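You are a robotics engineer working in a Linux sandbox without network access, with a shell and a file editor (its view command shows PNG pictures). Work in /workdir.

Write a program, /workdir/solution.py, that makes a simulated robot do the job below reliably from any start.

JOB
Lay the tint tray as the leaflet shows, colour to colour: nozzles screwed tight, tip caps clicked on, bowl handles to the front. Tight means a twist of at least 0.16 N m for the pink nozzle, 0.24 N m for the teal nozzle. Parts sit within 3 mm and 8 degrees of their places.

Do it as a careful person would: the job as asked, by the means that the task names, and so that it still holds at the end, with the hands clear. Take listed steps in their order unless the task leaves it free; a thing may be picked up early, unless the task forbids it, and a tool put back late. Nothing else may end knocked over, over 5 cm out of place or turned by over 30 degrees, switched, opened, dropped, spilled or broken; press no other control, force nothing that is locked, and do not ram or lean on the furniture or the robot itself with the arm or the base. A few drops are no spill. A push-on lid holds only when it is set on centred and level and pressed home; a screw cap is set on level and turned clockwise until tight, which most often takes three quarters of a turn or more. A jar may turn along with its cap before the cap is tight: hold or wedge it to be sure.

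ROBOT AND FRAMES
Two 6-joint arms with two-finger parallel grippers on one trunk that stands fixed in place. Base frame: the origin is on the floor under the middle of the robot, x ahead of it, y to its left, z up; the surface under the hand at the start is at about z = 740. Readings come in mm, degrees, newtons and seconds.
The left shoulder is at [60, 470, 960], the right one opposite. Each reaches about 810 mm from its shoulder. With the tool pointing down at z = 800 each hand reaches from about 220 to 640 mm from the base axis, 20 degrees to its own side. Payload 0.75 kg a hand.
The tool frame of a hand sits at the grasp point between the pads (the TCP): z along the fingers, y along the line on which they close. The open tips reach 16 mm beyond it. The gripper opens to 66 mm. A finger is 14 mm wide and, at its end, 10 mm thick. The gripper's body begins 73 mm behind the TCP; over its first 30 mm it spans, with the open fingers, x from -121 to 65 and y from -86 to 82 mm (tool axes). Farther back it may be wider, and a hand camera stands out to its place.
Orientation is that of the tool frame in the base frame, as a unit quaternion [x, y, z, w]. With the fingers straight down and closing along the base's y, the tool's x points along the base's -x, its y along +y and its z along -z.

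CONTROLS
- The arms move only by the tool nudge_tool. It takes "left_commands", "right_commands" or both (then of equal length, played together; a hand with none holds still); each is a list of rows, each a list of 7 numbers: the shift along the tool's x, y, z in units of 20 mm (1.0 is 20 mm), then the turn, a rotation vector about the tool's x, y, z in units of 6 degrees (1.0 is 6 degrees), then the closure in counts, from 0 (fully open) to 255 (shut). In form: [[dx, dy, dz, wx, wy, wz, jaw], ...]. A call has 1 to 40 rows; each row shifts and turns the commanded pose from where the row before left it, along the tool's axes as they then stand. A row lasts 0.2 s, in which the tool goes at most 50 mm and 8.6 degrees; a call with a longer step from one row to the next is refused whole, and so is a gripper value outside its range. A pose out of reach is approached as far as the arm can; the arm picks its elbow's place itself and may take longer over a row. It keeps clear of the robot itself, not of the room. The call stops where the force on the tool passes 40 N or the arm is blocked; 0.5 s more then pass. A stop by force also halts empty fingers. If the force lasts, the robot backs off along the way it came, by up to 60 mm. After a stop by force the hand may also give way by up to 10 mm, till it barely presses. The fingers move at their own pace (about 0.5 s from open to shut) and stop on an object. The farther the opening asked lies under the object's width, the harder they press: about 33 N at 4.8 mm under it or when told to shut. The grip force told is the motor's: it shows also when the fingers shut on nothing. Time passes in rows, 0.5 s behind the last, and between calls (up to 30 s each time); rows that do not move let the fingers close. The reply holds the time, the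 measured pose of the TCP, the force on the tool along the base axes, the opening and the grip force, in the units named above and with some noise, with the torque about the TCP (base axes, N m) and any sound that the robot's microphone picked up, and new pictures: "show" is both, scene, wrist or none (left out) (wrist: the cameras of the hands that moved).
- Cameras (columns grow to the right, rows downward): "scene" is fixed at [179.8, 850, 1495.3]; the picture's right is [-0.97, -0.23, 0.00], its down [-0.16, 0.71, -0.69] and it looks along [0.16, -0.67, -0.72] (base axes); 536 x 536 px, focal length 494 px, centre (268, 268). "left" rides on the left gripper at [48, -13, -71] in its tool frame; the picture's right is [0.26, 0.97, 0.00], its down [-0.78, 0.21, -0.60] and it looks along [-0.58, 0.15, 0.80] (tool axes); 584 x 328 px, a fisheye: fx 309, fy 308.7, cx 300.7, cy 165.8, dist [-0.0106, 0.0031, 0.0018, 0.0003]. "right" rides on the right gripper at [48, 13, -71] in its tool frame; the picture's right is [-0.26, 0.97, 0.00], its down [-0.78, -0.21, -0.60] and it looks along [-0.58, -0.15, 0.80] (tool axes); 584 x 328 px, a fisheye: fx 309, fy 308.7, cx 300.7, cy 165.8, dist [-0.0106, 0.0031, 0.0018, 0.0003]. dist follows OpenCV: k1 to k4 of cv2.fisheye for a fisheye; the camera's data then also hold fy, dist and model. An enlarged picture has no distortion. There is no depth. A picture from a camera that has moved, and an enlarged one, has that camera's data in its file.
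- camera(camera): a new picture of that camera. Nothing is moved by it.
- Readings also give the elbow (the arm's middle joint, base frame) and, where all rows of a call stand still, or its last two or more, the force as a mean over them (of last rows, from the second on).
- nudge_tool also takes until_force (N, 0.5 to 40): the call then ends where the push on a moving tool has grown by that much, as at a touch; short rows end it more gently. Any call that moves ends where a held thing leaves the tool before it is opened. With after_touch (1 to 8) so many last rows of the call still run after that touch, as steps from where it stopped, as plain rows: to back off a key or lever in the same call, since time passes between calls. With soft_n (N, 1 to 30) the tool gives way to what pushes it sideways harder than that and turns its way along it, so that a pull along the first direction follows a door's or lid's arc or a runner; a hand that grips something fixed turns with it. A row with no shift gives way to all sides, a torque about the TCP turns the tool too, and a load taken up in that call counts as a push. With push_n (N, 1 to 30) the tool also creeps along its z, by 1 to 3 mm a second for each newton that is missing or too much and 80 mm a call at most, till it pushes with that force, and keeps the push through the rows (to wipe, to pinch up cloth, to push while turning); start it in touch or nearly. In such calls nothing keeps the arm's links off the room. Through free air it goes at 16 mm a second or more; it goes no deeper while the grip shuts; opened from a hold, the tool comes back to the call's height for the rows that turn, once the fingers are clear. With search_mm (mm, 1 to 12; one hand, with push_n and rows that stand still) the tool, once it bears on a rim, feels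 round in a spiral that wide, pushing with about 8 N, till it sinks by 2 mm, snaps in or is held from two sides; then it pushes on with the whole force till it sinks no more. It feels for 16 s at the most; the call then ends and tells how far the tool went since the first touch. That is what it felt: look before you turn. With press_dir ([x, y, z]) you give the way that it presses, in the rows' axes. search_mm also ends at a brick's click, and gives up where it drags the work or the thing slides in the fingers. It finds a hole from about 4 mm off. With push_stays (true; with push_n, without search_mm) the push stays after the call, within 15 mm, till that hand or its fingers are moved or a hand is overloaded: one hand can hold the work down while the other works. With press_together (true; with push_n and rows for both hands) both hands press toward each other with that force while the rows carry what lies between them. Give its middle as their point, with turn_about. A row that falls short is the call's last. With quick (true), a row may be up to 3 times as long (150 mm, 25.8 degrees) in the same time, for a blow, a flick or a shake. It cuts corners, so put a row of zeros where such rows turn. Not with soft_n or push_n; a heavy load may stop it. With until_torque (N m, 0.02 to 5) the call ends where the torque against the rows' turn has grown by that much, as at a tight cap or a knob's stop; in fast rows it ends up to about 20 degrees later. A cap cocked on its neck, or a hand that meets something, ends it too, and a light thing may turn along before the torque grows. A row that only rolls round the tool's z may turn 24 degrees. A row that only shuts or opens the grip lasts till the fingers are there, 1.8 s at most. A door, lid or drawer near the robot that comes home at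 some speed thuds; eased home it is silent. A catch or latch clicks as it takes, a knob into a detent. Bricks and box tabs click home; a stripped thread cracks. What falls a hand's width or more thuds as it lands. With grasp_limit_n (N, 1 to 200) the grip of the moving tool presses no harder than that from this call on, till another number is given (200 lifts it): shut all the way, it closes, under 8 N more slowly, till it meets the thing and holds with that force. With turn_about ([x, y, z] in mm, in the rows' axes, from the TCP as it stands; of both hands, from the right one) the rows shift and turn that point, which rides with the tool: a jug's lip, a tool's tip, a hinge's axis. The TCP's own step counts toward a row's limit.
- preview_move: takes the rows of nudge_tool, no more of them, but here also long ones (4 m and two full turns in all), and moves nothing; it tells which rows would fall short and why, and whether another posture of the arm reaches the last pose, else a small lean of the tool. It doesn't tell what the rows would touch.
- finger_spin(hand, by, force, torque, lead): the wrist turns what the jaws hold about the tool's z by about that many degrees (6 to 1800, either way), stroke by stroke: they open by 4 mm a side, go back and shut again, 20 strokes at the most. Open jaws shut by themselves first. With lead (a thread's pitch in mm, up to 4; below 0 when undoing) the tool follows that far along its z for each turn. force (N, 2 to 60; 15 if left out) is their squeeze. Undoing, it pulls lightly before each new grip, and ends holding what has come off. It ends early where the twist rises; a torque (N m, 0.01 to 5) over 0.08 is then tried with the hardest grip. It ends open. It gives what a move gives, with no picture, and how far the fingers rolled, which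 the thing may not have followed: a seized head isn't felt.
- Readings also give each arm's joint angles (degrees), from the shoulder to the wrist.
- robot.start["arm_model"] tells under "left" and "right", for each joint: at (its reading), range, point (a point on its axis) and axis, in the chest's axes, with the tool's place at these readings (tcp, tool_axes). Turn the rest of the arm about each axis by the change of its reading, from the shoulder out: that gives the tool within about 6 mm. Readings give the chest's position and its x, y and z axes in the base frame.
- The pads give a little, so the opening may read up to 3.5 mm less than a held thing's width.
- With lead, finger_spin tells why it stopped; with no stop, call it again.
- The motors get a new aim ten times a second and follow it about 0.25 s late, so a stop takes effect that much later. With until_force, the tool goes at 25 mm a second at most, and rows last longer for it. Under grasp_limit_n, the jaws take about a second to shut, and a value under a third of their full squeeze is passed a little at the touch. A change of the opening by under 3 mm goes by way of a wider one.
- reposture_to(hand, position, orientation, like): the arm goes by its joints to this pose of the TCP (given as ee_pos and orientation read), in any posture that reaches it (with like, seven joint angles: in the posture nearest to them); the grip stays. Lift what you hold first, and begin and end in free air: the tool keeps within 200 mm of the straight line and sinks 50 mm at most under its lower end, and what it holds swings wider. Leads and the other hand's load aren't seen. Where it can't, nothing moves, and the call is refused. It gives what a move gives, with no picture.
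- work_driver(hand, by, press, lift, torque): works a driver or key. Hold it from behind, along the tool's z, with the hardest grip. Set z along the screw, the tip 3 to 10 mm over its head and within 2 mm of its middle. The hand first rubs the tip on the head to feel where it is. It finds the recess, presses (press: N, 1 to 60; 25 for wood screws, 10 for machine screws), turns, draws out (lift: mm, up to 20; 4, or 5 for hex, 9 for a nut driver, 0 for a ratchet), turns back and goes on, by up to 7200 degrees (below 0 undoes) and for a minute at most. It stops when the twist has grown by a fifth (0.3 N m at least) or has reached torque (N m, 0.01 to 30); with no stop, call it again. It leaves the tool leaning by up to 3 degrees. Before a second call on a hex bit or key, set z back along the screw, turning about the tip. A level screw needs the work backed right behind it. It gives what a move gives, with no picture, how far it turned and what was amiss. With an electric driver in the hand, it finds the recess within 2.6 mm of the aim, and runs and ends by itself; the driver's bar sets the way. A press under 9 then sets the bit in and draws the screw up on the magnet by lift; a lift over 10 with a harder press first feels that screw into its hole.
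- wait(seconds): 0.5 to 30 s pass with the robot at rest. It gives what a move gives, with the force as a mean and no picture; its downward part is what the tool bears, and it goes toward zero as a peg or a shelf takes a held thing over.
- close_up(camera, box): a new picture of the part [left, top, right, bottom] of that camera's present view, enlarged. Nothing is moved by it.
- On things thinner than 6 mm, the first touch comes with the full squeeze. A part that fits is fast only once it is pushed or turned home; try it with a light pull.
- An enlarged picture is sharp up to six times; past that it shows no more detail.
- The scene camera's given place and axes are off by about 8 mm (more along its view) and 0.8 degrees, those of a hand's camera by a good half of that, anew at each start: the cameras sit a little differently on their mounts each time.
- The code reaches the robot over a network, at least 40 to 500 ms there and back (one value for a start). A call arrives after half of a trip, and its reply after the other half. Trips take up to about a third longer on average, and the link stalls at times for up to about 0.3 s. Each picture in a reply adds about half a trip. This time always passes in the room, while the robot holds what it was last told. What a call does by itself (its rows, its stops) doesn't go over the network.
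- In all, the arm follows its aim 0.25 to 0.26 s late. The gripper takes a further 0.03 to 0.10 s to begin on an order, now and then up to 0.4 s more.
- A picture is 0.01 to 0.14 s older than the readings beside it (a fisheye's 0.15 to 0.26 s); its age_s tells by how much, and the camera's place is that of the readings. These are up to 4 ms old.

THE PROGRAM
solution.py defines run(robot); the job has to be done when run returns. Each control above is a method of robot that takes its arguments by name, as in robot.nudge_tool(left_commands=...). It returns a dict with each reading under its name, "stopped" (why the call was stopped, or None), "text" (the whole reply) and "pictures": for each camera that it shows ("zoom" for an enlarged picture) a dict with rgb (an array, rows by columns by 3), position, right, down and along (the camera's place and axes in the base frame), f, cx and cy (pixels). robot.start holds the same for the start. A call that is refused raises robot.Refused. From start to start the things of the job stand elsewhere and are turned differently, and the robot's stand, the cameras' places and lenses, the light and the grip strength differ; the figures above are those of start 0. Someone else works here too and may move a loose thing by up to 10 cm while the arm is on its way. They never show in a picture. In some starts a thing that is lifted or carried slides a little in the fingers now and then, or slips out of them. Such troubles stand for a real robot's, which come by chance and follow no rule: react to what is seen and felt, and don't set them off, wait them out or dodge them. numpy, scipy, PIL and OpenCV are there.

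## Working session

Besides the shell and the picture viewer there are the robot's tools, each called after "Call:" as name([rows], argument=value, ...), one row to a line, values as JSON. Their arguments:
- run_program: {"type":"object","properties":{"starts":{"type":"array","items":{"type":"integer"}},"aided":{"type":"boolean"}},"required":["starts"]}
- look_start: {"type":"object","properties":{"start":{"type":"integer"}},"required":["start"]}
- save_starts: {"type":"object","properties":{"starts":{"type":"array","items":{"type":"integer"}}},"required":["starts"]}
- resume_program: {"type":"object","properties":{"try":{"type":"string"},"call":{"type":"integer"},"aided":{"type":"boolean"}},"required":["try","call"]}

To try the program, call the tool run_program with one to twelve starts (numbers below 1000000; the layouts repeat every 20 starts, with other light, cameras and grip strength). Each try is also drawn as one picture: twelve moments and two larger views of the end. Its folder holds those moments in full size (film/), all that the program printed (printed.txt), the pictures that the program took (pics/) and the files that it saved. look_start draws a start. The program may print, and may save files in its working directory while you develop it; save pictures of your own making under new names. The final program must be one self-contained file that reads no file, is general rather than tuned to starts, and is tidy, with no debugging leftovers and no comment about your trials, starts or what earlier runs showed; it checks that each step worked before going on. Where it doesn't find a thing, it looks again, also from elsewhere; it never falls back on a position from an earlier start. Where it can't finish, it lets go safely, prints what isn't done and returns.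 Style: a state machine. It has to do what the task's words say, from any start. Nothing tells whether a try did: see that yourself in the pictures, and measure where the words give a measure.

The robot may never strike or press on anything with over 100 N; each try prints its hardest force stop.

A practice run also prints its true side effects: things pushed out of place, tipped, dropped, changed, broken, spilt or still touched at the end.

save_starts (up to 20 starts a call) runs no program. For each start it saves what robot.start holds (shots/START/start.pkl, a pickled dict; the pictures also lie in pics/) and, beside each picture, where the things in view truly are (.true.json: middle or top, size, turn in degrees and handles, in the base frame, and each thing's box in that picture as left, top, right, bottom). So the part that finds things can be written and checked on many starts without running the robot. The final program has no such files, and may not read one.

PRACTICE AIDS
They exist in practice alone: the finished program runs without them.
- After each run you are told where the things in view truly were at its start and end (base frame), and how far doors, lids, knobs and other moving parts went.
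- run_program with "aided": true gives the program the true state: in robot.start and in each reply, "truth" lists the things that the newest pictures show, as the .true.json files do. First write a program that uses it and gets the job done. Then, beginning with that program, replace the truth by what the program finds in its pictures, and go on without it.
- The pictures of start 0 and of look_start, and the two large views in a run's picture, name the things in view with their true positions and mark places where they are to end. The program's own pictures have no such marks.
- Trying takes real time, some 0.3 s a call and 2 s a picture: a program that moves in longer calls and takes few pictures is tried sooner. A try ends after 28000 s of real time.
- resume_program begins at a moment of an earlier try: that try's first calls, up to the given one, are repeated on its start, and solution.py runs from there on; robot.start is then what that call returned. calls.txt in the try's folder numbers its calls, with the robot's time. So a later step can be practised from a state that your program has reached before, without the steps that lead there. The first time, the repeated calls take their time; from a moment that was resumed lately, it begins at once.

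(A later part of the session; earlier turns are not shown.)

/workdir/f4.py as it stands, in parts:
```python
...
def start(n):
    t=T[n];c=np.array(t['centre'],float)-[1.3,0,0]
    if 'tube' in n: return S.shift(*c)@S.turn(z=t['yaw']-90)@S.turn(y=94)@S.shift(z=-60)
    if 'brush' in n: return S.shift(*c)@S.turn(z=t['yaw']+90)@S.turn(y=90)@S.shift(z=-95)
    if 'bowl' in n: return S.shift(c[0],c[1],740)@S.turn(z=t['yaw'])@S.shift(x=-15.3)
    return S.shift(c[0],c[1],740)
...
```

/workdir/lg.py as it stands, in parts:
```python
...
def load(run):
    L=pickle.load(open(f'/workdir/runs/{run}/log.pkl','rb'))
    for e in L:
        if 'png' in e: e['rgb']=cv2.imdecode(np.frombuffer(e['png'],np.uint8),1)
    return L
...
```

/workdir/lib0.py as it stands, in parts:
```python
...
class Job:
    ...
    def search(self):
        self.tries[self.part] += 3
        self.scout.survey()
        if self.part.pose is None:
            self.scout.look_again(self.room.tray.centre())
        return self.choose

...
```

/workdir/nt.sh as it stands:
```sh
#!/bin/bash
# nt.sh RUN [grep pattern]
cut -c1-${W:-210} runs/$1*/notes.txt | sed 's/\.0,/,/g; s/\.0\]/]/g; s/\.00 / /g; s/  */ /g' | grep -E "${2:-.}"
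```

```bash
cd /workdir; for s in 0 9; do echo "== $s"; W=150 ./nt.sh 033_start$s 'PLAN|TROUBLE|placed|review|screwed|text:|END|HOP -|HOP . -?1' | grep -v "torque grew" | sed "s/'//g; s/np.int64//g; s/array//g"; done
```

```text
== 0
[59 150s] PLAN pink brush [(left, 3, (0), 6.7, ([-41., -68., 21.]))]
[108 243s] TROUBLE the pink brush is not seen where it was put
[114 258s] PLAN teal bottle [(left, 2, (225), 1.9, F)]
[138 298s] text: stopped in row 11 (left hand): the force on the tool passed its limit at 40 N (the readings are from after the stop); the commande
[140 301s] text: stopped in row 7 (left hand): the force on the tool passed its limit at 40 N (the readings are from after the stop); the commanded
[142 304s] text: stopped in row 8 (left hand): the force on the tool passed its limit at 40 N (the readings are from after the stop); the commanded
[178 346s] placed teal bottle True 0.00
[178 346s] PLAN pink bottle [(left, 3, (135), 2.5, F)]
[237 422s] placed pink bottle True 0.00
[237 422s] PLAN pink nozzle [(left, 0, (315), 2.4, F)]
[284 491s] placed pink nozzle False 0.00
[357 635s] screwed 2 0.47
[357 635s] PLAN teal nozzle [(left, 4, (120), 3.4, F)]
[423 718s] placed teal nozzle False 0.00
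[509 891s] screwed 2 0.06
[509 891s] PLAN pink tip cap [(left, 2, (105), 2.1, F)]
[553 952s] text: heard: snap
[562 960s] placed pink tip cap True 0.00
[562 960s] PLAN teal tip cap [(left, 3, (135), 3.1, F)]
[581 986s] text: stopped in row 2 (left hand): the force on the tool passed its limit at 40 N (the readings are from after the stop); the commanded
[619 1034s] text: heard: snap
[631 1045s] placed teal tip cap True 0.00
[631 1045s] PLAN teal tube [(left, 37, (15), 9, ([-38., 80., 27.])), (left, 13, (0), 5, ([ 66., -92., 67.])), (l
[675 1134s] placed teal tube False -7.45
[675 1134s] PLAN teal tube [(left, 0, (0), 5.1, ([66., 92., 67.])), (left, 30, (180), 1.5, F)]
[734 1210s] placed teal tube False -28.20
[734 1210s] PLAN teal tube [(left, 30, (0), 1.5, F)]
[784 1279s] placed teal tube True -0.24
[784 1279s] PLAN pink tube []
[784 1279s] TROUBLE there is no way to carry the pink tube
[792 1308s] PLAN pink tube []
[792 1308s] TROUBLE there is no way to carry the pink tube
[799 1327s] PLAN pink brush [(left, 0, (15), 4.1, F)]
[869 1420s] placed pink brush False 7.72
[869 1420s] PLAN pink brush [(left, 17, (180), 1.5, F)]
[928 1503s] TROUBLE the pink brush is not seen where it was put
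[935 1525s] PLAN teal brush [(left, 1, (0), 3.7, F)]
[1030 1644s] HOP -1 0 height 0.59
[1037 1651s] TROUBLE the tray is not where it was
[1156 2054s] PLAN pink bowl [(left, 5, (105), 2.4, F)]
[1203 2129s] placed pink bowl True -1.03
[1203 2129s] PLAN teal bowl [(left, 2, (90), 3.1, F)]
[1255 2210s] placed teal bowl True -0.25
[1255 2210s] STATE review teal bowl
[1261 2229s] review [(teal tube, -3.4), (pink brush, 0.6), (pink bowl, -0.8), (teal bowl, -0.8)]
[1262 2240s] END cpu 284
== 9
[59 152s] PLAN pink brush [(left, 3, (0), 6.4, ([-35., -68., 21.]))]
[100 237s] TROUBLE the pink brush is not seen where it was put
[106 254s] PLAN pink bottle [(left, 1, (225), 1.7, F)]
[156 332s] placed pink bottle True 0.00
[156 332s] PLAN teal bottle [(left, 3, (60), 2.4, F)]
[205 401s] placed teal bottle True 0.00
[205 401s] PLAN pink nozzle [(left, 2, (135), 2.4, F)]
[251 469s] placed pink nozzle False 0.00
[324 617s] screwed 2 -0.16
[324 617s] PLAN teal nozzle [(left, 4, (135), 3.6, F)]
[386 701s] placed teal nozzle False 0.00
[465 866s] screwed 2 0.37
[465 866s] PLAN pink tip cap [(left, 2, (105), 2.1, F)]
[509 934s] text: heard: snap
[518 943s] placed pink tip cap True 0.00
[518 943s] PLAN teal tip cap [(left, 2, (120), 2.2, F)]
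[555 996s] text: heard: snap
[563 1004s] placed teal tip cap True 0.00
[563 1004s] PLAN teal tube [(left, 42, (180), 8.8, ([-38., 80., 27.])), (left, 0, (0), 4.6, ([66., 92., 67.])), (left
[603 1089s] placed teal tube False -70.67
[603 1089s] PLAN teal tube [(left, 0, (0), 5.1, ([66., 92., 67.])), (left, 30, (180), 1.5, F)]
[655 1168s] placed teal tube False -41.49
[655 1168s] PLAN teal tube [(left, 30, (180), 1.6, F)]
[672 1197s] text: heard: thud, thud | stopped in row 9 (left hand): the held thing left the tool; the commanded pose is now the measured one
[673 1198s] TROUBLE the left arm was stopped: stopped in row 9 (left hand): the held thing left the tool; the commanded pose is now the measured one
[768 1483s] PLAN pink tube []
[768 1483s] TROUBLE there is no way to carry the pink tube
[775 1516s] PLAN pink tube []
[775 1516s] TROUBLE there is no way to carry the pink tube
[781 1534s] PLAN pink brush [(left, 0, (0), 3.7, F)]
[834 1614s] placed pink brush True 1.20
[834 1614s] PLAN teal brush [(left, 7, (180), 2.9, F)]
[882 1684s] placed teal brush True -1.34
[882 1684s] PLAN pink bowl [(left, 1, (60), 2.3, F)]
[934 1780s] placed pink bowl True -3.27
[934 1780s] PLAN teal bowl [(left, 1, (270), 2.4, F)]
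[977 1856s] placed teal bowl True -0.04
[977 1856s] STATE review teal bowl
[983 1875s] review [(pink brush, 1.7), (teal brush, 1.0), (pink bowl, -3.7), (teal bowl, 1.0)]
[984 1887s] END cpu 257
```

```bash
cd /workdir && for d in runs/033*; do echo $d $(stat -c %y $d/notes.txt | cut -c12-19) $(ls $d/pics | wc -l) $(tail -1 $d/notes.txt) $(du -sm $d | cut -f1); done; ls -la --time-style=full-iso runs/033_start5 | head -20; head -5 runs/033_start5/calls.txt | cut -c1-200; awk '{print $2,$3,$4}' runs/033_start5/calls.txt | grep -o "nudge_tool\|close_up\|reposture_to" | sort | uniq -c; df -h . | tail -1
```

```text
runs/033_start0 14:29:52 592 [1262 2240s] END cpu 284 240
runs/033_start1 14:18:42 472 [1034 1796s] END cpu 173 192
runs/033_start5 14:13:40 446 [921 1480s] END cpu 204 187
runs/033_start6 14:20:30 472 [1131 1765s] END cpu 214 204
runs/033_start8 14:56:13 890 [1729 3029s] END cpu 486 360
runs/033_start9 14:20:14 512 [984 1887s] END cpu 257 221
total 97720
drwxr-xr-x  4 agent agent     4096 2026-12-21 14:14:55.752283422 +0000 .
drwxr-xr-x 65 agent agent     4096 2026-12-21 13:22:17.904423614 +0000 ..
-rw-r--r--  1 agent agent    20962 1970-01-01 00:00:00.000000000 +0000 calls.txt
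-rw-r--r--  1 agent agent  2171955 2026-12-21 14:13:40.796286750 +0000 checkpoints.pkl
drwxr-xr-x  2 agent agent     4096 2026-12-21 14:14:55.444283436 +0000 film
-rw-r--r--  1 agent agent  1033174 1970-01-01 00:00:00.000000000 +0000 film.png
-rw-r--r--  1 agent agent 96612501 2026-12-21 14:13:40.772286751 +0000 log.pkl
-rw-r--r--  1 agent agent    58809 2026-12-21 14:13:40.309850402 +0000 notes.txt
drwxr-xr-x  2 agent agent    20480 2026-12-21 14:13:26.496287385 +0000 pics
-rw-r--r--  1 agent agent       18 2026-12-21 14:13:40.296286772 +0000 printed.txt
-rw-r--r--  1 agent agent   114252 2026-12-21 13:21:43.278150585 +0000 solution.py
1 0.9 s reposture_to
2 1.7 s reposture_to
3 6.3 s nudge_tool
4 9.3 s nudge_tool
5 9.4 s close_up
    220 close_up
    678 nudge_tool
     23 reposture_to
/dev/vda        252G  4.0G   78G   5% /
```

```bash
cd /workdir && W=175 ./nt.sh 033_start0 | awk -F'[][ ]' '$2>=935 && $2<=1045' | grep -v "fit tray OK" | sed "s/np.int64//g" | head -60
```

```text
[935 1525s] fit pink bottle OK n [30 16 21] sup 1 moved [-0.25 -0.07 -0.81] 0.3deg doubt 2.2 err [-8.64 2.76 -0.85] tilt true 0 mine 0.5
[935 1525s] fit teal bottle OK n [37 10 3] sup 0.91 moved [-0.56 0.2 -0.65] 1.1deg doubt 2.3 err [-6.42 2.19 -0.26] tilt true 0 mine 1.4
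[935 1525s] fit pink nozzle OK n [ 5 12 21] sup 0.90 moved [ 1.31 -0.56 -0.1 ] 0.1deg doubt 1.8 err [-8.94 3.14 -0.65] tilt true 0 mine 0.1
[935 1525s] fit teal nozzle OK n [9 0 9] sup 0.69 moved [-2.5 0.61 -0.71] 0.7deg doubt 2.2 err [-7.88 3.4 -0.78] tilt true 0 mine 0.9
[935 1525s] fit pink tip cap OK n [ 0 11 10] sup 0.95 moved [-0.91 -1.28 0.16] 0.1deg doubt 2.5 err [-9.92 1.76 -1.59] tilt true 0 mine 0.2
[935 1525s] fit teal tip cap OK n [ 5 0 12] sup 1 moved [-0.21 -0.82 -0.55] 0.2deg doubt 2.3 err [-8.88 3.31 -2.37] tilt true 0 mine 0.7
[935 1525s] fit pink tube weak n [0 0 6] sup 0.75 moved [-1.37 0.24 0.16] 1.8deg doubt 6.1 err [-6.59 2.52 -0.73] tilt true 94 mine 94.7
[935 1525s] fit teal tube OK n [ 0 0 12] sup 1 moved [-1.9 2.18 -1.6 ] 5.1deg doubt 3.8 err [-9.34 4.91 -1.37] tilt true 0 mine 1.2
[935 1525s] fit pink brush OK n [59 44 58] sup 1 moved [-2.13 0.11 0.37] 1.8deg doubt 1.9 err [-8.91 3.34 -0. ] tilt true 2 mine 1.7
[935 1525s] fit teal brush weak n [0 0 0] sup 0 moved [0. 0. 0.] 0.0deg doubt 12.0 err [-6.63 4.81 -3.4 ] tilt true 90 mine 89.5
[935 1525s] fit pink bowl OK n [ 20 49 109] sup 0.87 moved [ 0.47 -0.44 -0.42] 1.8deg doubt 1.6 err [-9.55 3.03 -0.97] tilt true 0 mine 0.5
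[935 1525s] fit teal bowl OK n [35 0 16] sup 0.61 moved [-0.48 -0.36 -0.09] 2.2deg doubt 2.0 err [-9.86 2.37 -0.67] tilt true 0 mine 0.5
[935 1525s] STATE choose pink brush
[935 1525s] STATE plan teal brush
[935 1525s] PLAN teal brush [('left', 1, (0), 3.7, 'F')]
[935 1525s] STATE pick teal brush
[937 1536s] fit teal brush OK n [64] sup 1 moved [-2.49 -0.72 1.82] 0.9deg doubt 3.5 err [-9.12 4.09 -1.57] tilt true 90 mine 89.2
[939 1539s] fit teal brush OK n [136] sup 0.97 moved [ 0.17 -0.82 -2.22] 3.7deg doubt 2.9 err [-8.94 3.27 -3.79] tilt true 90 mine 87.7
[943 1542s] fit teal brush OK n [144] sup 0.98 moved [-0.44 0.75 -2.19] 0.4deg doubt 2.0 err [-9.39 4.03 -5.98] tilt true 90 mine 87.4
[953 1553s] miss [-1.02 -0.73 -1.75] 27
[954 1555s] gap 8.40
[959 1559s] fit teal brush OK n [100] sup 0.89 moved [ 0.06 -0.07 0. ] 1.2deg doubt 0.7 err [-9.38 5.43 -5.93] tilt true 90 mine 88.8
[959 1559s] STATE place teal brush
[962 1570s] fit teal brush OK n [90] sup 0.80 moved [-4.46 -1.26 -3.26] 0.7deg doubt 3.2 err [-7.15 0.17 1.98] tilt true 3 mine 1.1
[962 1570s] fit tray weak n [0] sup 0 moved [-0. 0. 0.] 0.0deg doubt 4.4 err [-9.96 2.11 -0.29] tilt true 0 mine 0.2
[964 1573s] fit teal brush OK n [68] sup 0.67 moved [ 0.06 -0.09 0.01] 0.2deg doubt 0.8 err [-6.94 -0.26 1.12] tilt true 3 mine 1.2
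[965 1573s] fit tray weak n [0] sup 0 moved [-0. 0. 0.] 0.0deg doubt 3.7 err [-9.96 2.11 -0.29] tilt true 0 mine 0.2
[965 1573s] fit tray weak n [0] sup 0 moved [-0. 0. 0.] 0.0deg doubt 1.3 err [-9.96 2.11 -0.29] tilt true 0 mine 0.2
[967 1576s] miss [-0.89 -0.56 0.38] 6
[968 1576s] fit teal brush OK n [74] sup 0.70 moved [0.06 0.03 0.01] 0.0deg doubt 0.8 err [-6.76 -0.29 1.93] tilt true 2 mine 0.7
[969 1576s] fit tray weak n [0] sup 0 moved [-0. 0. 0.] 0.0deg doubt 1.8 err [-9.96 2.11 -0.29] tilt true 0 mine 0.2
[969 1576s] fit tray weak n [0] sup 0 moved [-0. 0. 0.] 0.0deg doubt 1.3 err [-9.96 2.11 -0.29] tilt true 0 mine 0.2
[980 1589s] miss [0.5 0.99 1.08] 11
[987 1598s] pushed [ 2.6 -5.2 8.7] [387.58 64.59 899.8 ]
[988 1599s] HOP 0 0 height 46.57
[991 1601s] fit teal brush OK n [70] sup 0.71 moved [ 0.1 -0.43 -0.03] 0.5deg doubt 0.8 err [-6.7 -0.63 1.45] tilt true 3 mine 0.7
[992 1601s] fit tray weak n [0] sup 0 moved [-0. 0. 0.] 0.0deg doubt 1.8 err [-9.96 2.11 -0.29] tilt true 0 mine 0.2
[992 1601s] fit tray weak n [0] sup 0 moved [-0. 0. 0.] 0.0deg doubt 1.3 err [-9.96 2.11 -0.29] tilt true 0 mine 0.2
[997 1607s] miss [ 0.4 -0.09 0.07] 11
[1003 1615s] pushed [-2.3 9. 8.4] [389.36 65.9 899.22]
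[1004 1616s] HOP 1 0 height 46.06
[1007 1618s] fit teal brush OK n [72] sup 0.71 moved [-0.03 0.36 0.01] 0.2deg doubt 0.8 err [-6.57 0.13 0.19] tilt true 4 mine 1.0
[1008 1618s] fit tray weak n [0] sup 0 moved [-0. 0. 0.] 0.0deg doubt 1.8 err [-9.96 2.11 -0.29] tilt true 0 mine 0.2
[1008 1618s] fit tray weak n [0] sup 0 moved [-0. 0. 0.] 0.0deg doubt 1.3 err [-9.96 2.11 -0.29] tilt true 0 mine 0.2
[1018 1630s] miss [ 0.3 -0.3 0.83] 15
[1029 1643s] pushed [-3. 5.6 10.7] [382.52 64.69 853.7 ]
[1030 1644s] HOP -1 0 height 0.59
[1037 1651s] fit tray DENIED n [16] sup 0.16 moved [ 0.38 -1.37 -0.4 ] 0.4deg doubt 1.3 err [-9.96 2.11 -0.29] tilt true 0 mine 0.2
[1037 1651s] TROUBLE the tray is not where it was
[1037 1651s] STATE recover teal brush
[1043 1669s] fit pink bottle OK n [ 4 0 26] sup 1 moved [-0.92 0.36 -0.2 ] 0.5deg doubt 2.7 err [-9.78 3.24 -1.07] tilt true 0 mine 0.8
[1043 1669s] fit teal bottle OK n [ 0 10 0] sup 0.77 moved [-1.14 -0.26 -0.07] 0.7deg doubt 3.4 err [-7.78 2.05 -0.57] tilt true 0 mine 0.8
[1043 1669s] fit pink nozzle OK n [ 3 0 26] sup 1 moved [0.84 0.41 0.24] 0.2deg doubt 2.4 err [-9.12 4.41 -0.63] tilt true 0 mine 0.5
[1043 1669s] fit teal nozzle weak n [0 5 0] sup 1 moved [ 2.2 -0.64 0.42] 0.1deg doubt 2.9 err [-9.95 3.18 -1.11] tilt true 0 mine 0.3
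[1043 1669s] fit pink tip cap OK n [ 0 0 14] sup 1 moved [ 0.36 0.68 -0.08] 0.1deg doubt 3.3 err [-9.68 3.9 -1.64] tilt true 0 mine 0.4
[1043 1669s] fit teal tip cap weak n [0 2 0] sup 1 moved [ 0.88 1.26 -0. ] 0.1deg doubt 3.7 err [-11.17 3.08 -2.71] tilt true 0 mine 0.1
[1043 1669s] fit pink tube weak n [0 0 0] sup 0 moved [0. 0. 0.] 0.0deg doubt 7.8 err [-6.59 2.52 -0.73] tilt true 94 mine 94.7
[1043 1669s] fit teal tube OK n [ 8 22 0] sup 0.65 moved [ 0.97 -1.24 0.43] 6.6deg doubt 2.5 err [-8.58 3.79 -1.34] tilt true 0 mine 0.6
[1043 1669s] fit pink brush OK n [47 17 10] sup 0.97 moved [0.24 0.49 0.3 ] 1.0deg doubt 2.2 err [-8.84 3.85 0.58] tilt true 2 mine 2.1
[1043 1669s] fit teal brush DENIED n [1 0 0] sup 0.01 moved [-0.59 0.5 0. ] 0.1deg doubt 3.8 err [-24.53 -21. 77.28] tilt true 103 mine 0.2
```

```bash
cd /workdir && cat ov.py lg.py | head -60
```

```text
"""ov.py OUT SIZE COLS RUN calls... RUN calls...: views with the fitted outlines (negative call: plain)"""
import sys,numpy as np,cv2,lib0 as S
from lg import *
room=S.Room();by={t.name:t for t in [room.tray,room.rest]+room.parts};ims=[];want=[]
for a in sys.argv[4:]:
    if 'start' in a: L=load(a);continue
    n=int(a);want.append(n)
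    e=next(e for e in L if e['tag']=='view' and e['n']==abs(n));v=fullview(e,S);im=v.rgb.copy()
    for k,d in e['state']['things'].items(): vars(by[k]).update(d)
    if n>0:
        for f in L:
            if f['tag']=='fit' and n in f['views']:
                t=by[f['name']];overlay(S,v,f['pose'],t.pieces,im,S.Sight(room).blockers(v,t))
    ims.append(im)
mont(ims,'pics/'+sys.argv[1]+'.png',int(sys.argv[3]),int(sys.argv[2]),want)
import pickle,cv2,numpy as np,sys
def load(run):
    L=pickle.load(open(f'/workdir/runs/{run}/log.pkl','rb'))
    for e in L:
        if 'png' in e: e['rgb']=cv2.imdecode(np.frombuffer(e['png'],np.uint8),1)
    return L
def mont(ims,out,n=3,size=None,labels=None):
    ims=[i if size is None else cv2.resize(i,(size,int(size*i.shape[0]/i.shape[1])),interpolation=cv2.INTER_AREA) for i in ims]
    h=max(i.shape[0] for i in ims);w=max(i.shape[1] for i in ims)
    M=np.zeros((h*((len(ims)+n-1)//n),w*n,3),np.uint8)
    for k,i in enumerate(ims):
        i=i.copy()
        if labels: cv2.putText(i,str(labels[k]),(4,16),0,0.5,(255,255,0),1)
        M[k//n*h:k//n*h+i.shape[0],k%n*w:k%n*w+i.shape[1]]=i
    cv2.imwrite(out,M[...,::-1])
def toview(e,S):
    p=e['pose'];v=S.View(dict(rgb=e['rgb'],position=p[:3,3],right=p[:3,0],down=p[:3,1],along=p[:3,2],f=e['f'],cx=e['c'][0],cy=e['c'][1]))
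    return v
def rectify(v,o,ex,ey,xr,yr,s,grid=10):
    X,Y=np.meshgrid(np.arange(xr[0],xr[1],1/s)+.5/s,np.arange(yr[1],yr[0],-1/s)-.5/s)
    P=np.array(o,float)+X[...,None]*np.array(ex)+Y[...,None]*np.array(ey)
    p=(v.project(P)-.5).astype(np.float32);im=cv2.remap(v.rgb,p[...,0],p[...,1],cv2.INTER_CUBIC)
    if grid:
        ov=im.copy()
        for x in range(int(np.ceil(xr[0]/grid))*grid,int(xr[1]),grid):
            c=int((x-xr[0])*s);cv2.line(ov,(c,0),(c,im.shape[0]),(0,0,255),1);cv2.putText(im,str(x),(c+2,im.shape[0]-4),0,.35,(0,0,255),1);cv2.putText(ov,str(x),(c+2,im.shape[0]-4),0,.35,(0,0,255),1)
        for y in range(int(np.ceil(yr[0]/grid))*grid,int(yr[1]),grid):
            c=int((yr[1]-y)*s);cv2.line(ov,(0,c),(im.shape[1],c),(0,0,255),1);cv2.putText(im,str(y),(2,c-2),0,.35,(0,0,255),1);cv2.putText(ov,str(y),(2,c-2),0,.35,(0,0,255),1)
        im=cv2.addWeighted(im,.65,ov,.35,0)
    return im
def overlay(S,v,pose,pieces,im=None,others=(),edges=True):
    im=v.rgb.copy() if im is None else im
    for p in S.patches(v,pose,pieces):
        if p.piece.colour==0:
            for q in p.border(8)[1]: cv2.circle(im,tuple(np.floor(np.clip(q,-1e4,1e4)).astype(int)),1,(0,0,255),-1)
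    pt,sp,n,c=S.outline(v,pose,pieces,others)
    if len(sp):
        off,good=S.find_edges(v,sp,n,c,3)
        for q,o,g in zip(sp,off,good): cv2.circle(im,tuple(np.floor(q).astype(int)),1,(0,255,0) if g and abs(o)<1.6 else (255,255,0) if g else (255,0,0),-1)
    return im
def fullview(e,S):
    v=toview(e,S);d=e['state']['arms'][e['side']];P=S.forward(e['side'],d['angles']+d['offset'])
    v.fingers=S.patches(v,P,S.hand_shape(e['side'],d['gap'])[:2],1.5*v.scale_at(P[:3,3]));v.n=e['n'];return v
```

```bash
cd /workdir && export OMP_NUM_THREADS=1 OPENBLAS_NUM_THREADS=1; python - <<'EOF'
from lg import *
L=load('033_start0');print([e['n'] for e in L if e['tag']=='view' and 900<e['n']<1045])
for e in L:
    if e['tag']=='view' and e['n'] in (937,943,959,1007,1008,1037,1039,1041): 
        t=e['truth'].get('teal colour brush');print(e['n'],t and {k:t[k] for k in('centre','yaw','tilt') if k in t})
for e in L:
    if e['tag']=='send' and 1028<e['n']<1040: print(e['n'],e['by'],e['pose'][:3,3].round(1),e['pose'][:3,2].round(2),e['gap'])
EOF
python ov.py t 400 4 033_start0 939 943 959 962 968 1008 1037 1041
```

```text
[902, 903, 927, 928, 930, 932, 935, 937, 939, 943, 959, 962, 964, 965, 968, 969, 991, 992, 1007, 1008, 1037, 1039, 1041, 1043]
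937 {'centre': [536.0, 179.0, 753.0], 'yaw': 178.0, 'tilt': 90}
943 {'centre': [536.0, 179.0, 753.0], 'yaw': 178.0, 'tilt': 90}
959 {'centre': [533.0, 178.0, 782.0], 'yaw': 63.0, 'tilt': 90}
1007 {'centre': [398.0, 65.0, 890.0], 'yaw': -175.0, 'tilt': 4}
1008 {'centre': [398.0, 65.0, 890.0], 'yaw': -175.0, 'tilt': 4}
1037 {'centre': [417.0, 86.0, 765.0], 'yaw': 4.0, 'tilt': 103}
1039 {'centre': [417.0, 86.0, 765.0], 'yaw': 4.0, 'tilt': 103}
1041 {'centre': [417.0, 86.0, 765.0], 'yaw': 4.0, 'tilt': 103}
1031 relax [382.6  64.7 854. ] [ 0.92  0.06 -0.39] 7.9
1032 withdraw [382.3  65.3 853.4] [ 0.92  0.07 -0.39] 23.0
1033 correct [369.4  62.7 854. ] [ 0.92  0.07 -0.38] 23.0
1034 correct [368.9  64.5 857. ] [ 0.92  0.08 -0.38] 23.0
1035 correct [354.9  63.5 863.6] [ 0.92  0.07 -0.39] 23.0
1036 correct [340.7  62.9 868.6] [ 0.92  0.07 -0.39] 23.0
1038 follow [320.9  36.6 983.3] [ 0.03  0.17 -0.98] 23.0
```

View /workdir/pics/t.png

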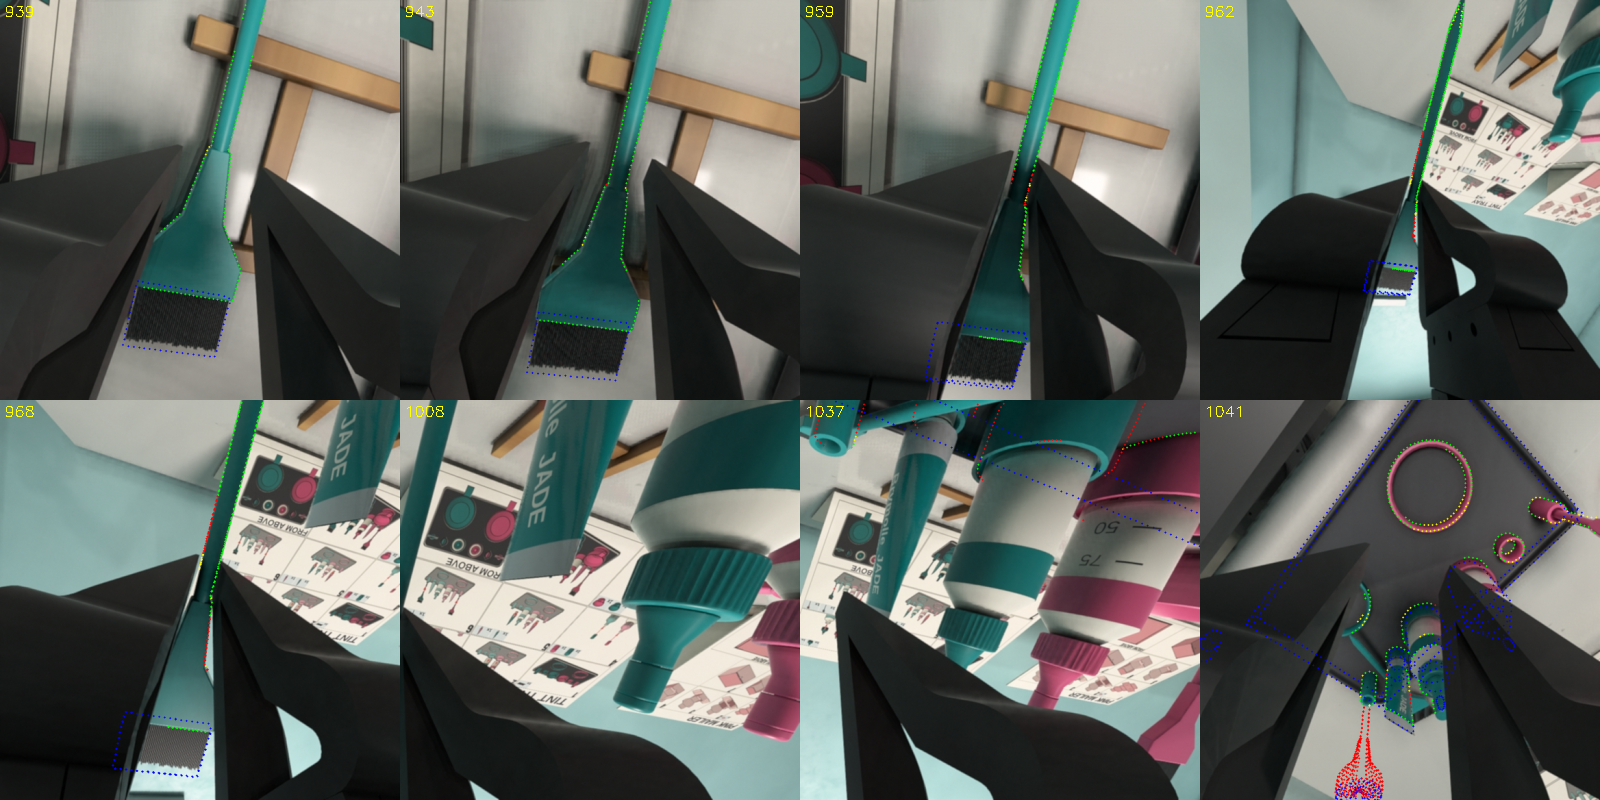

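View /workdir/runs/033_start5/film.png

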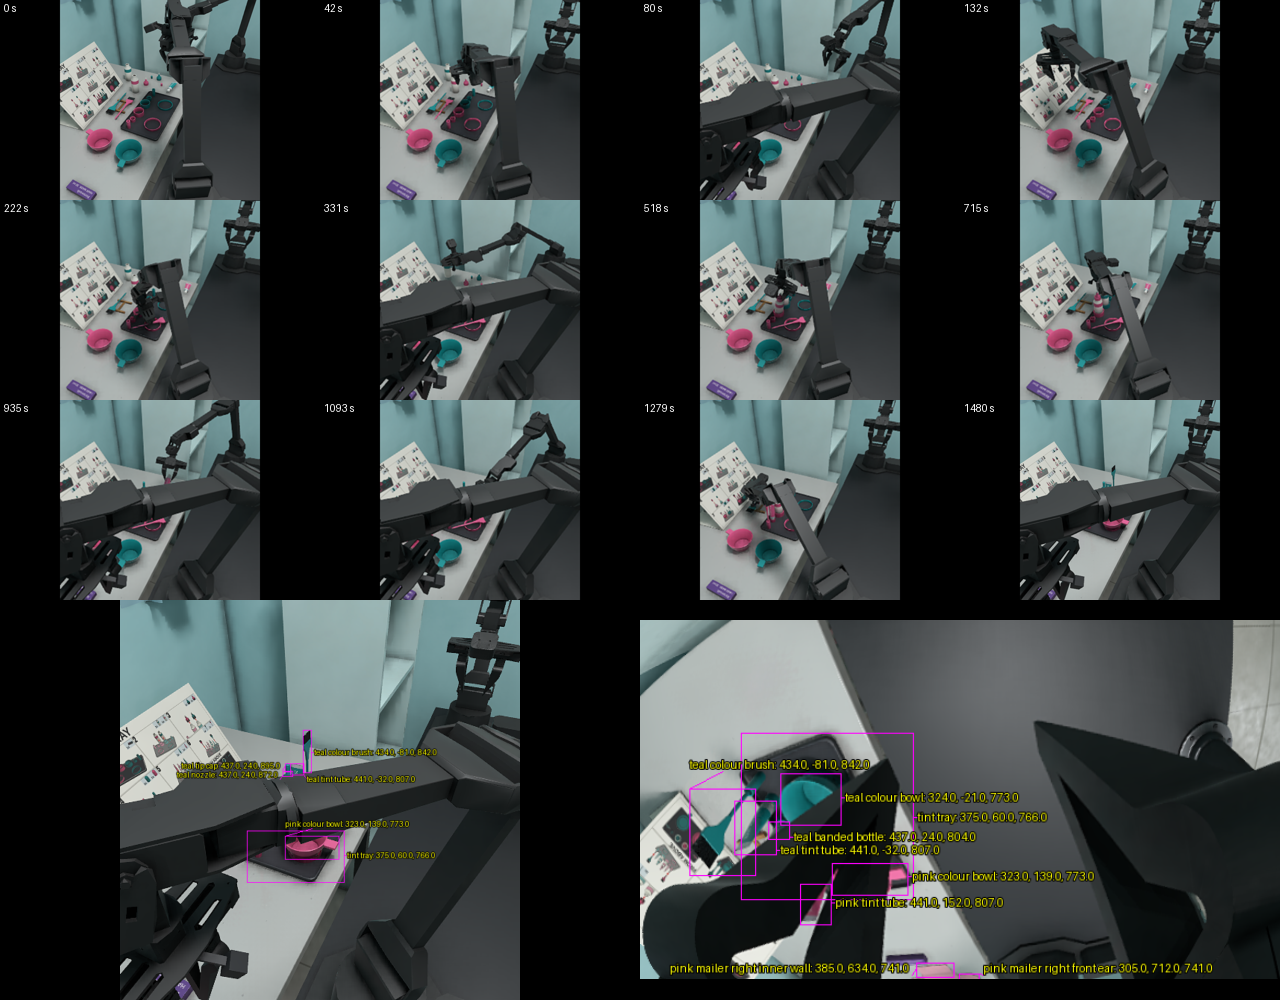

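```bash
cd /workdir && cat > st.py <<'EOF'
import sys,re,glob
for f in sorted(glob.glob(f'runs/{sys.argv[1]}*/notes.txt')):
    out=[];cur=None
    for l in open(f):
        m=re.match(r'\[(\d+) (\d+)s\] *(.*)',l)
        if not m: continue
        n,t,x=int(m[1]),int(m[2]),m[3]
        if x.startswith('PLAN'):
            g=re.search(r"\('(\w)\w+', (\d+), ",x);w=x.split()
            cur=[w[1][0]+w[2][:3]+':'+(g[1]+g[2] if g else 'NONE')+('' if re.search(r"^[^()]*\([^()]*\(?[^()]*\)?[^()]*'F'",x) else '~')+'@%d'%n];out.append(cur)
        elif cur is None: continue
        elif x.startswith('HOP'): cur.append('h%.0f'%float(x.split()[-1]))
        elif x.startswith('TROUBLE'): cur.append('T%d'%n)
        elif x.startswith('placed') and x.split()[-1]!='0.00': cur.append('%.0f°'%float(x.split()[-1]))
        elif 'twisted' in x: cur.append('w'+x.split()[1]+x.split()[2][0])
    print(f.split('/')[1][4:],' | '.join(' '.join(c) for c in out))
EOF
python st.py 033
```

```text
start0 pbru:l3~@59 h-1 T108 | tbot:l2@114 h1 | pbot:l3@178 h0 | pnoz:l0@237 h5 w0F w0T w0T | tnoz:l4@357 h14 h6 w0F w0T w0F w1T | ptip:l2@509 h-2 | ttip:l3@562 h9 h-1 | ttub:l37~@631 h1 -7° | ttub:l0~@675 h-1 -28° | ttub:l30@734 h-2 -0° | ptub:NONE~@784 T784 | ptub:NONE~@792 T792 | pbru:l0@799 h2 8° | pbru:l17@869 h-1 T928 | tbru:l1@935 h47 h46 h1 T1037 | pbow:l5@1156 h-3 -1° | tbow:l2@1203 h5 -0°
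start1 tbot:r3@61 h-0 | pbot:NONE~@130 T130 | pbot:NONE~@137 T137 | tnoz:r4@143 T148 | tnoz:r4@154 h6 w0F w0T w0T | ttip:r4@279 h6 | ptub:r26~@335 h-2 78° | ptub:l0@379 h-1 0° | ttub:r20~@425 h-1 23° | ttub:r0@472 h17 h-1 3° | tbru:l0@551 h46 h1 -7° | tbru:r19@631 h1 -1° | pbru:l6~@691 h-1 -85° | pbru:l7@733 h1 -0° | tbow:l1@783 h-1 2° | pbow:l1@840 h2 -0° | ptub:l31@895 h-1 -0° | tbow:r5@950 h7 h8 h4 -1°
start5 pbru:l4~@61 h1 21° | pbot:r2@103 h0 | tbot:r20@155 h0 | pnoz:r4@210 h8 w0F w0T w0T | tnoz:r0@326 h6 w0T w0T | ptip:r4@440 h1 | ttip:r4@490 h1 | ptub:r21~@536 h-2 50° | ptub:l2@575 h-0 -2° | ttub:r26~@626 h-2 -36° | ttub:r17@664 h-0 4° | pbru:l7@716 h-0 1° | tbru:l7@768 h3 -2° | tbow:l1@830 h2 1° | pbow:l5@871 h2 0°
start6 pbot:r2@61 h2 | tbot:r5@116 h1 | tnoz:r0@161 h14 h13 h14 h14 h7 w0T w0T | pnoz:r3@373 h13 h6 w0T w0T | ptip:l3@509 h2 | ttip:r3@564 h0 | ptub:r21~@618 h-2 47° | ptub:l2@664 h-0 0° | ttub:r26~@719 h-1 -48° | ttub:r17@754 h0 4° | tbru:l0@803 T829 | tbru:l7@842 h1 -1° | pbru:l40~@912 h1 T953 | pbru:l0@959 h1 2° | pbow:l5@1017 h-3 0° | tbow:l2@1067 h2 -1°
start8 pbot:l1@63 h0 | tbot:l3@117 T119 | tbot:l3@125 h1 | pnoz:l4@179 h6 w0T w0T | tnoz:l4@283 h14 h6 w0F w0T w0T | ttip:l1@429 h-0 T479 | ttip:l1@485 T488 | ttip:l0@494 T497 | ttip:l2@503 h-1 T545 T548 | ptip:l2@723 h-0 | ptub:l41~@769 h1 T831 | ptub:l18~@837 h-0 18° | ptub:l30@900 h-2 0° | ttub:l41~@956 h-1 T1007 | ttub:l18~@1071 h-2 22° | ttub:l0~@1115 h-1 -47° | ttub:l30@1167 h-1 0° | tbru:l0@1212 T1232 | tbru:l1@1246 h5 -1° | pbru:l2~@1308 h1 75° | pbru:l17@1372 h2 T1423 | pbow:l6@1430 T1432 | pbow:l6@1461 h5 1° | tbow:l6@1512 h3 -1° | tbow:l6@1571 h7 h7 h7 h1 -1° | pbow:l6@1676 h3 2°
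start9 pbru:l3~@59 h-0 T100 | pbot:l1@106 h0 | tbot:l3@156 h0 | pnoz:l2@205 h6 w0F w0T w0T | tnoz:l4@324 h14 h6 w0F w0T w0T | ptip:l2@465 h-0 | ttip:l2@518 h-1 | ttub:l42~@563 h-5 -71° | ttub:l0~@603 h0 -41° | ttub:l30@655 T673 | ptub:NONE~@768 T768 | ptub:NONE~@775 T775 | pbru:l0@781 h1 1° | tbru:l7@834 h2 -1° | pbow:l1@882 h-2 -3° | tbow:l1@934 h0 -0°
```

```bash
cd /workdir && cat > rg.sh <<'EOF'
#!/bin/bash
# rg.sh RUN FROM TO [exclude regex]
W=${W:-170} ./nt.sh $1 | awk -F'[][ ]' -v a=$2 -v b=$3 '$2>=a && $2<=b' | grep -vE "${4:-zzz}" | sed "s/np.int64//g; s/ [0-9]*s\]/]/; s/tilt true/tt/; s/doubt/d/; s/^\[//"
EOF
chmod +x rg.sh; ./rg.sh 033_start8 440 560 'fit (tray|pink|teal (b|tu))|STATE (ch|pl)|cand' | head -70
```

```text
449] miss [-0.22 1.23 -1.15] 27
450] gap 11.50
455] fit teal tip cap OK n [22] sup 0.69 moved [-0.32 -0.29 0.07] 0.1deg d 0.3 err [-0.82 0.42 -1.44] tt 0 mine 0.6
457] fit teal tip cap OK n [10] sup 0.56 moved [ 0.01 -0.02 -0.01] 0.0deg d 0.4 err [ 0.03 0.05 -2.3 ] tt 1 mine 1.0
458] fit teal tip cap OK n [14] sup 0.48 moved [-0.36 0.03 -0.03] 0.1deg d 0.4 err [ 0.68 0.28 -2.34] tt 1 mine 0.9
459] fit teal nozzle OK n [13] sup 0.76 moved [-0.49 -0.17 0.04] 0.0deg d 0.4 err [ 0.09 0.2 -0.63] tt 0 mine 0.6
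461] miss [ 0.26 0.23 -1.55] 6
462] fit teal tip cap weak n [11] sup 0.39 moved [-0.07 -0.03 0.01] 0.0deg d 0.4 err [-0.17 0.42 -2.2 ] tt 1 mine 0.8
462] fit teal nozzle OK n [13] sup 0.81 moved [-0.31 0.07 0.01] 0.1deg d 0.4 err [-0.22 0.27 -0.62] tt 0 mine 0.6
464] miss [-0.11 0.45 -0.05] 2
469] pushed [ 5.8 -5.8 11.6] [365.97 169.98 905.73]
470] HOP 0 0 height -0.05
471] text: heard: snap
471] pushed [ 7.8 -8.9 15.6] [368.87 167.06 905.12]
479] fit teal tip cap weak n [6] sup 1 moved [ 1.24 -0.52 0.03] 0.1deg d 0.7 err [-0.35 1.6 -1.74] tt 0 mine 0.3
479] TROUBLE the teal tip cap is not seen where it was put
479] STATE recover teal tip cap
485] fit teal nozzle OK n [24 20 10] sup 0.96 moved [ 0.74 -0.73 0.63] 0.2deg d 1.8 err [ 0.04 2.05 -1.19] tt 0 mine 0.6
485] fit teal tip cap OK n [13 11 10] sup 0.94 moved [0.19 0.22 0.15] 0.3deg d 1.8 err [ 0.32 2.04 -2.04] tt 0 mine 0.6
485] PLAN teal tip cap [('left', 1, (90), 1.5, 'F')]
485] STATE pick teal tip cap
488] fit teal tip cap weak n [8] sup 1 moved [ 0.01 -0.13 0.02] 0.0deg d 1.7 err [ 1.05 1.08 -1.68] tt 0 mine 0.4
488] TROUBLE the teal tip cap is not where it was
488] STATE recover teal tip cap
494] fit teal nozzle OK n [22 7 17] sup 1 moved [ 0.68 -0.78 0.64] 0.2deg d 1.8 err [ 0.87 1.87 -0.32] tt 0 mine 0.5
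494] fit teal tip cap OK n [13 10 13] sup 1 moved [-0.31 -0.27 -0.16] 0.1deg d 1.8 err [ 0.92 1.94 -1.33] tt 0 mine 0.4
494] PLAN teal tip cap [('left', 0, (135), 1.7, 'F')]
494] STATE pick teal tip cap
497] fit teal tip cap weak n [0] sup 0 moved [ 0. -0. -0.] 0.0deg d 4.5 err [ 1.28 2.11 -1.25] tt 0 mine 0.6
497] TROUBLE the teal tip cap is not where it was
497] STATE recover teal tip cap
503] fit teal nozzle OK n [17 15 22] sup 1 moved [0.17 0.04 0.1 ] 0.2deg d 1.8 err [ 1.03 1.79 -0.22] tt 0 mine 0.7
503] fit teal tip cap OK n [13 13 13] sup 1 moved [-0.1 0.02 -0.22] 0.1deg d 1.8 err [ 0.99 1.95 -1.45] tt 0 mine 0.5
503] PLAN teal tip cap [('left', 2, (135), 1.7, 'F')]
503] STATE pick teal tip cap
506] fit teal tip cap OK n [24] sup 1 moved [ 0.46 -1.2 -0.48] 0.1deg d 1.5 err [ 1.45 0.75 -1.93] tt 0 mine 0.5
512] fit teal tip cap OK n [20] sup 0.80 moved [ 0.35 -0.72 -0.2 ] 0.0deg d 1.0 err [ 1.81 0.03 -2.13] tt 0 mine 0.5
514] miss [-0.19 0.14 -0.06] 14
515] gap 11.30
521] fit teal tip cap OK n [16] sup 0.47 moved [ 0.14 -0.04 0.15] 0.1deg d 0.4 err [ 0.42 0.37 -2. ] tt 0 mine 1.2
523] fit teal tip cap OK n [11] sup 0.46 moved [ 0.01 -0.03 0.03] 0.0deg d 0.4 err [ 0.57 -0.28 -2.14] tt 1 mine 0.8
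524] fit teal tip cap weak n [15] sup 0.33 moved [ 0.12 -0.13 0.22] 0.1deg d 0.3 err [ 0.67 -0.28 -2.14] tt 1 mine 0.8
525] fit teal nozzle DENIED n [3] sup 0.10 moved [-0.02 -0.04 0. ] 0.0deg d 0.6 err [ 1.59 -1.59 -35.14] tt 1 mine 0.7
528] miss [-0.64 0.51 -0.07] 8
529] fit teal tip cap OK n [19] sup 0.44 moved [ 0.27 -0.02 0.23] 0.0deg d 0.3 err [ 0.7 -0.02 -2.08] tt 2 mine 1.2
529] fit teal nozzle DENIED n [2] sup 0.06 moved [ 0.09 0.07 -0. ] 0.0deg d 0.6 err [ 0.59 -0.59 -23.14] tt 2 mine 0.7
534] miss [ 0.31 -0.19 0.06] 5
538] pushed [-0.9 -1.1 9.1] [370.21 173.29 905.24]
539] HOP 0 0 height -0.59
540] pushed [ 3.3 -3.2 13.5] [374.31 168.97 905.51]
542] pushed [ 3.8 -4.7 19.9] [380.61 162.65 905.67]
544] pushed [ 0.5 -0.1 27.1] [388.4 155.12 905.33]
545] TROUBLE the teal tip cap does not click on
545] STATE recover teal tip cap
547] text: stopped in row 9 (left hand): the held thing left the tool; the commanded pose is now the measured one
548] TROUBLE the left arm was stopped: stopped in row 9 (left hand): the held thing left the tool; the commanded pose is now the measured one
548] STATE recover teal tip cap
560] find teal tip cap 0.82 0.29
560] find teal nozzle 0.82 0.22
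560] find teal bottle 0.82 0.43
560] find teal tip cap 0.72 0.29
560] find teal nozzle 0.72 0.22
560] find teal bottle 0.72 0.43
560] find teal tip cap 0.64 0.29
560] find teal nozzle 0.64 0.22
560] find teal bottle 0.64 0.43
560] seated? teal bottle 15 0.20
560] STATE search teal bottle
```

```bash
cd /workdir && X='STATE|cand|find|miss|pushed'; ./rg.sh 033_start8 818 837 "$X|fit (tray OK|teal|pink (bo|n|ti|br))"; echo; ./rg.sh 033_start8 995 1013 "$X|fit (tray OK|pink|teal (bo|n|ti|br))";echo; ./rg.sh 033_start8 1212 1240 "$X|fit (tray OK|pink|teal (bo|n|t))"; echo;  ./rg.sh 033_start8 1415 1445 "$X|fit (tray OK|teal|pink (bot|n|t))"; ./nt.sh 033_start8 review; ./nt.sh 033_start1 review;
```

```text
821] HOP 0 0 height 0.72
830] fit tray weak n [0] sup 0 moved [-0. 0. 0.] 0.0deg d 2.4 err [ 0.56 0.35 -0.04] tt 0 mine 0.1
831] fit pink tube DENIED n [2] sup 0.09 moved [ 0.24 -0.05 0.29] 1.2deg d 2.8 err [-4.98 2.92 0.45] tt 94 mine 94.9
831] TROUBLE the pink tube is not seen where it was put
837] fit pink tube OK n [33 37 47] sup 1 moved [ 3.97 -2.12 -0.3 ] 9.2deg d 1.8 err [-1.01 0.79 0.15] tt 94 mine 94.8
837] PLAN pink tube [('left', 18, (345), 6.3, array([66., 92., 67.])), ('left', 30, (180), 1.5, 'F')]

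1000] HOP 0 0 height -1.48
1006] fit tray weak n [0] sup 0 moved [ 0. -0. 0.] 0.0deg d 2.4 err [-0.59 3.25 0.13] tt 0 mine 0.1
1007] fit teal tube DENIED n [4] sup 0.16 moved [-0.68 -0.8 0.44] 2.7deg d 3.1 err [-2.88 3.88 0.06] tt 94 mine 95.0
1007] TROUBLE the teal tube is not seen where it was put

1212] placed teal tube True 0.19
1212] PLAN teal brush [('left', 0, (0), 3.4, 'F')]
1214] fit teal brush OK n [61] sup 1 moved [-1.25 0.55 2.19] 1.0deg d 3.6 err [-0.19 3.43 -0.64] tt 90 mine 89.1
1216] fit teal brush OK n [137] sup 0.99 moved [-0.5 -0.65 -3.51] 2.0deg d 3.0 err [-0.69 2.78 -4.14] tt 90 mine 87.6
1220] fit teal brush OK n [145] sup 0.91 moved [-0.46 0.59 -2.67] 1.0deg d 2.0 err [-1.16 3.37 -6.82] tt 90 mine 87.0
1231] text: stopped in row 1 (left hand): the force on the tool passed its limit at 40 N (the readings are from after the stop); the commanded pose is now the m
1232] TROUBLE the left arm was stopped: stopped in row 1 (left hand): the force on the tool passed its limit at 40 N (the readings are from after the stop); the co

1416] HOP 0 0 height 1.67
1423] fit pink brush DENIED n [16] sup 0.18 moved [-1.48 1.5 -0.03] 1.3deg d 1.0 err [ 2.46 -0.34 0.56] tt 2 mine 0.2
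1423] TROUBLE the pink brush is not seen where it was put
1430] fit pink brush OK n [54 39 58] sup 0.94 moved [-1.95 1.61 0.42] 1.7deg d 1.9 err [-0.07 1.67 0.28] tt 2 mine 1.5
1430] fit pink bowl OK n [10 20 94] sup 0.92 moved [-0.52 -0.22 -0.23] 0.5deg d 1.6 err [-0.07 2.19 -0.79] tt 0 mine 0.3
1430] PLAN pink bowl [('left', 6, (75), 2.4, 'F')]
1432] TROUBLE the teal tip cap is not where it was
1438] fit tray weak n [0 0 0] sup 0 moved [ 0. -0. 0.] 0.0deg d 4.4 err [ 0.33 0.87 -0.25] tt 0 mine 0.2
1438] fit pink brush weak n [0 0 0] sup 0 moved [ 0. 0. -0.] 0.0deg d 4.5 err [-0.07 1.67 0.28] tt 2 mine 1.5
1438] fit pink bowl OK n [44 55 36] sup 0.77 moved [-0.44 -0.15 -0.05] 0.5deg d 1.5 err [-0.51 2.04 -0.84] tt 0 mine 0.6
1438] seated? teal tip cap 0 0.00
[1563 2809s] STATE review teal bowl
[1571 2838s] review [('pink tube', -2.9), ('teal tube', 0.8), ('pink brush', -0.3), ('teal brush', 1.5), ('pink bowl', 6.5), ('teal bowl', 5.6)]
[1722 3001s] STATE review pink bowl
[1728 3021s] review [('pink tube', -1.1), ('teal tube', -1.2), ('pink brush', 0.7), ('teal brush', -0.4), ('pink bowl', 5.1), ('teal bowl', 4.6)]
[889 1541s] STATE review pink bowl
[895 1560s] review [('pink tube', 6.3), ('teal tube', 3.9), ('pink brush', -2.3), ('teal brush', 1.2), ('pink bowl', -0.8), ('teal bowl', 3.1)]
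[944 1626s] STATE review pink tube
[950 1648s] review [('pink tube', -1.2), ('teal tube', 3.3), ('pink brush', 0.4), ('teal brush', 0.5), ('pink bowl', -1.4), ('teal bowl', -6.0)]
[1026 1759s] STATE review teal bowl
[1033 1785s] review [('pink tube', 0.3), ('teal tube', 4.5), ('pink brush', -1.6), ('teal brush', 1.7), ('pink bowl', -0.5), ('teal bowl', -1.3)]
```

```bash
cd /workdir && cat dbg.py p3.py; python - <<'EOF'
import pickle
s=pickle.load(open('shots/0/start.pkl','rb'))
for j in s['arm_model']['left']['joints'] if 'joints' in s['arm_model']['left'] else s['arm_model']['left']: print(j)
EOF
```

```text
import numpy as np,collections
HN=['fingA','fingB','rail','wrist','cam','bracket'];BN=['platform','table','shelf','shelftop','leaflet','trayfloor']
def why(S,room,arm,q,gap,without,alone=True):
    pose,c=S.arm_balls(arm.side,q);r=S.BALL_RADII;out=[]
    boxes=room.boxes()
    def bd(P,k):
        b=np.abs(S.carry(boxes[k][0],P))-boxes[k][1];return np.linalg.norm(np.maximum(b,0),axis=1)+np.minimum(b.max(1),0)
    for n,pc,m in zip(HN,S.hand_shape(arm.side,gap),[0,0,4,4,4,4]):
        P=S.carry(pose,np.r_[pc.skin(24),pc.points])
        for k in range(len(boxes)): out.append((bd(P,k).min()-m,n+'-'+BN[k]))
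        for t in room.things():
            if t not in without and t.grip is None: out.append((pc.distance(S.carry(S.invert(pose),t.points())).min()-m,n+'-'+t.name))
    for k in range(len(boxes)): out.append(((bd(c,k)-r).min(),'link-'+BN[k]))
    sp=room.space(arm,without,alone)
    out.append((sp.clearance(q,gap)+.01,'other'))
    return min(out)
def station(S,room,part,pose,spins=(0,),socketed=False):
    lift=(part.kind.sink if socketed else 10)+22
    wo=[part]+([room.base_of(part)] if part.kind in(S.NOZZLE,S.CAP) and socketed else [])
    for arm in room.arms:
        for gi,g in enumerate(part.kind.grips):
            res=[]
            for a in sorted({(a+s)%360 for a in g.angles for s in spins}):
                tool=pose@S.turn(z=a)@g.pose;Q=[S.posture(arm.side,t) for t in(tool,tool@S.shift(z=-45),S.shift(z=lift)@tool)]
                if any(q is None for q in Q): continue
                w=min(why(S,room,arm,q,round(S.opening(g)),wo) for q in Q);res.append((round(w[0],1),w[1],a))
            if res: print('   ',arm.side,gi,round(S.angle_between(g.pose[:3,2],-S.UP)),len(res),[(float(a),b,c) for a,b,c in sorted(res)[::-1][:2]])
import sys,numpy as np,lib0 as S,dbg
from lay import *
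name=sys.argv[1]
for st in map(int,sys.argv[2:]):
    room=build(S,st);p=next(p for p in room.parts if p.name==name);print('==',st,p.centre().round(),'axis',p.pose[:3,2].round(2))
    lift=32
    for arm in room.arms:
        res=[]
        for gi,g in enumerate(p.kind.grips):
            for a in g.angles:
                tool=p.pose@S.turn(z=a)@g.pose
                if tool[2,2]>.1 or abs(tool[2,1])>.65: continue
                Q=S.approach(arm.side,tool,lift)
                if not S.within_range(Q).all(): continue
                w=min(dbg.why(S,room,arm,q,round(S.opening(g)),[p]) for q in Q);res.append((round(float(w[0]),1),w[1],gi,a,round(float(S.strain(Q).max()),1)))
        print('  ',arm.side,len(res),sorted(res)[::-1][:4])
at
range
point
axis
slides
tcp
tool_axes
```

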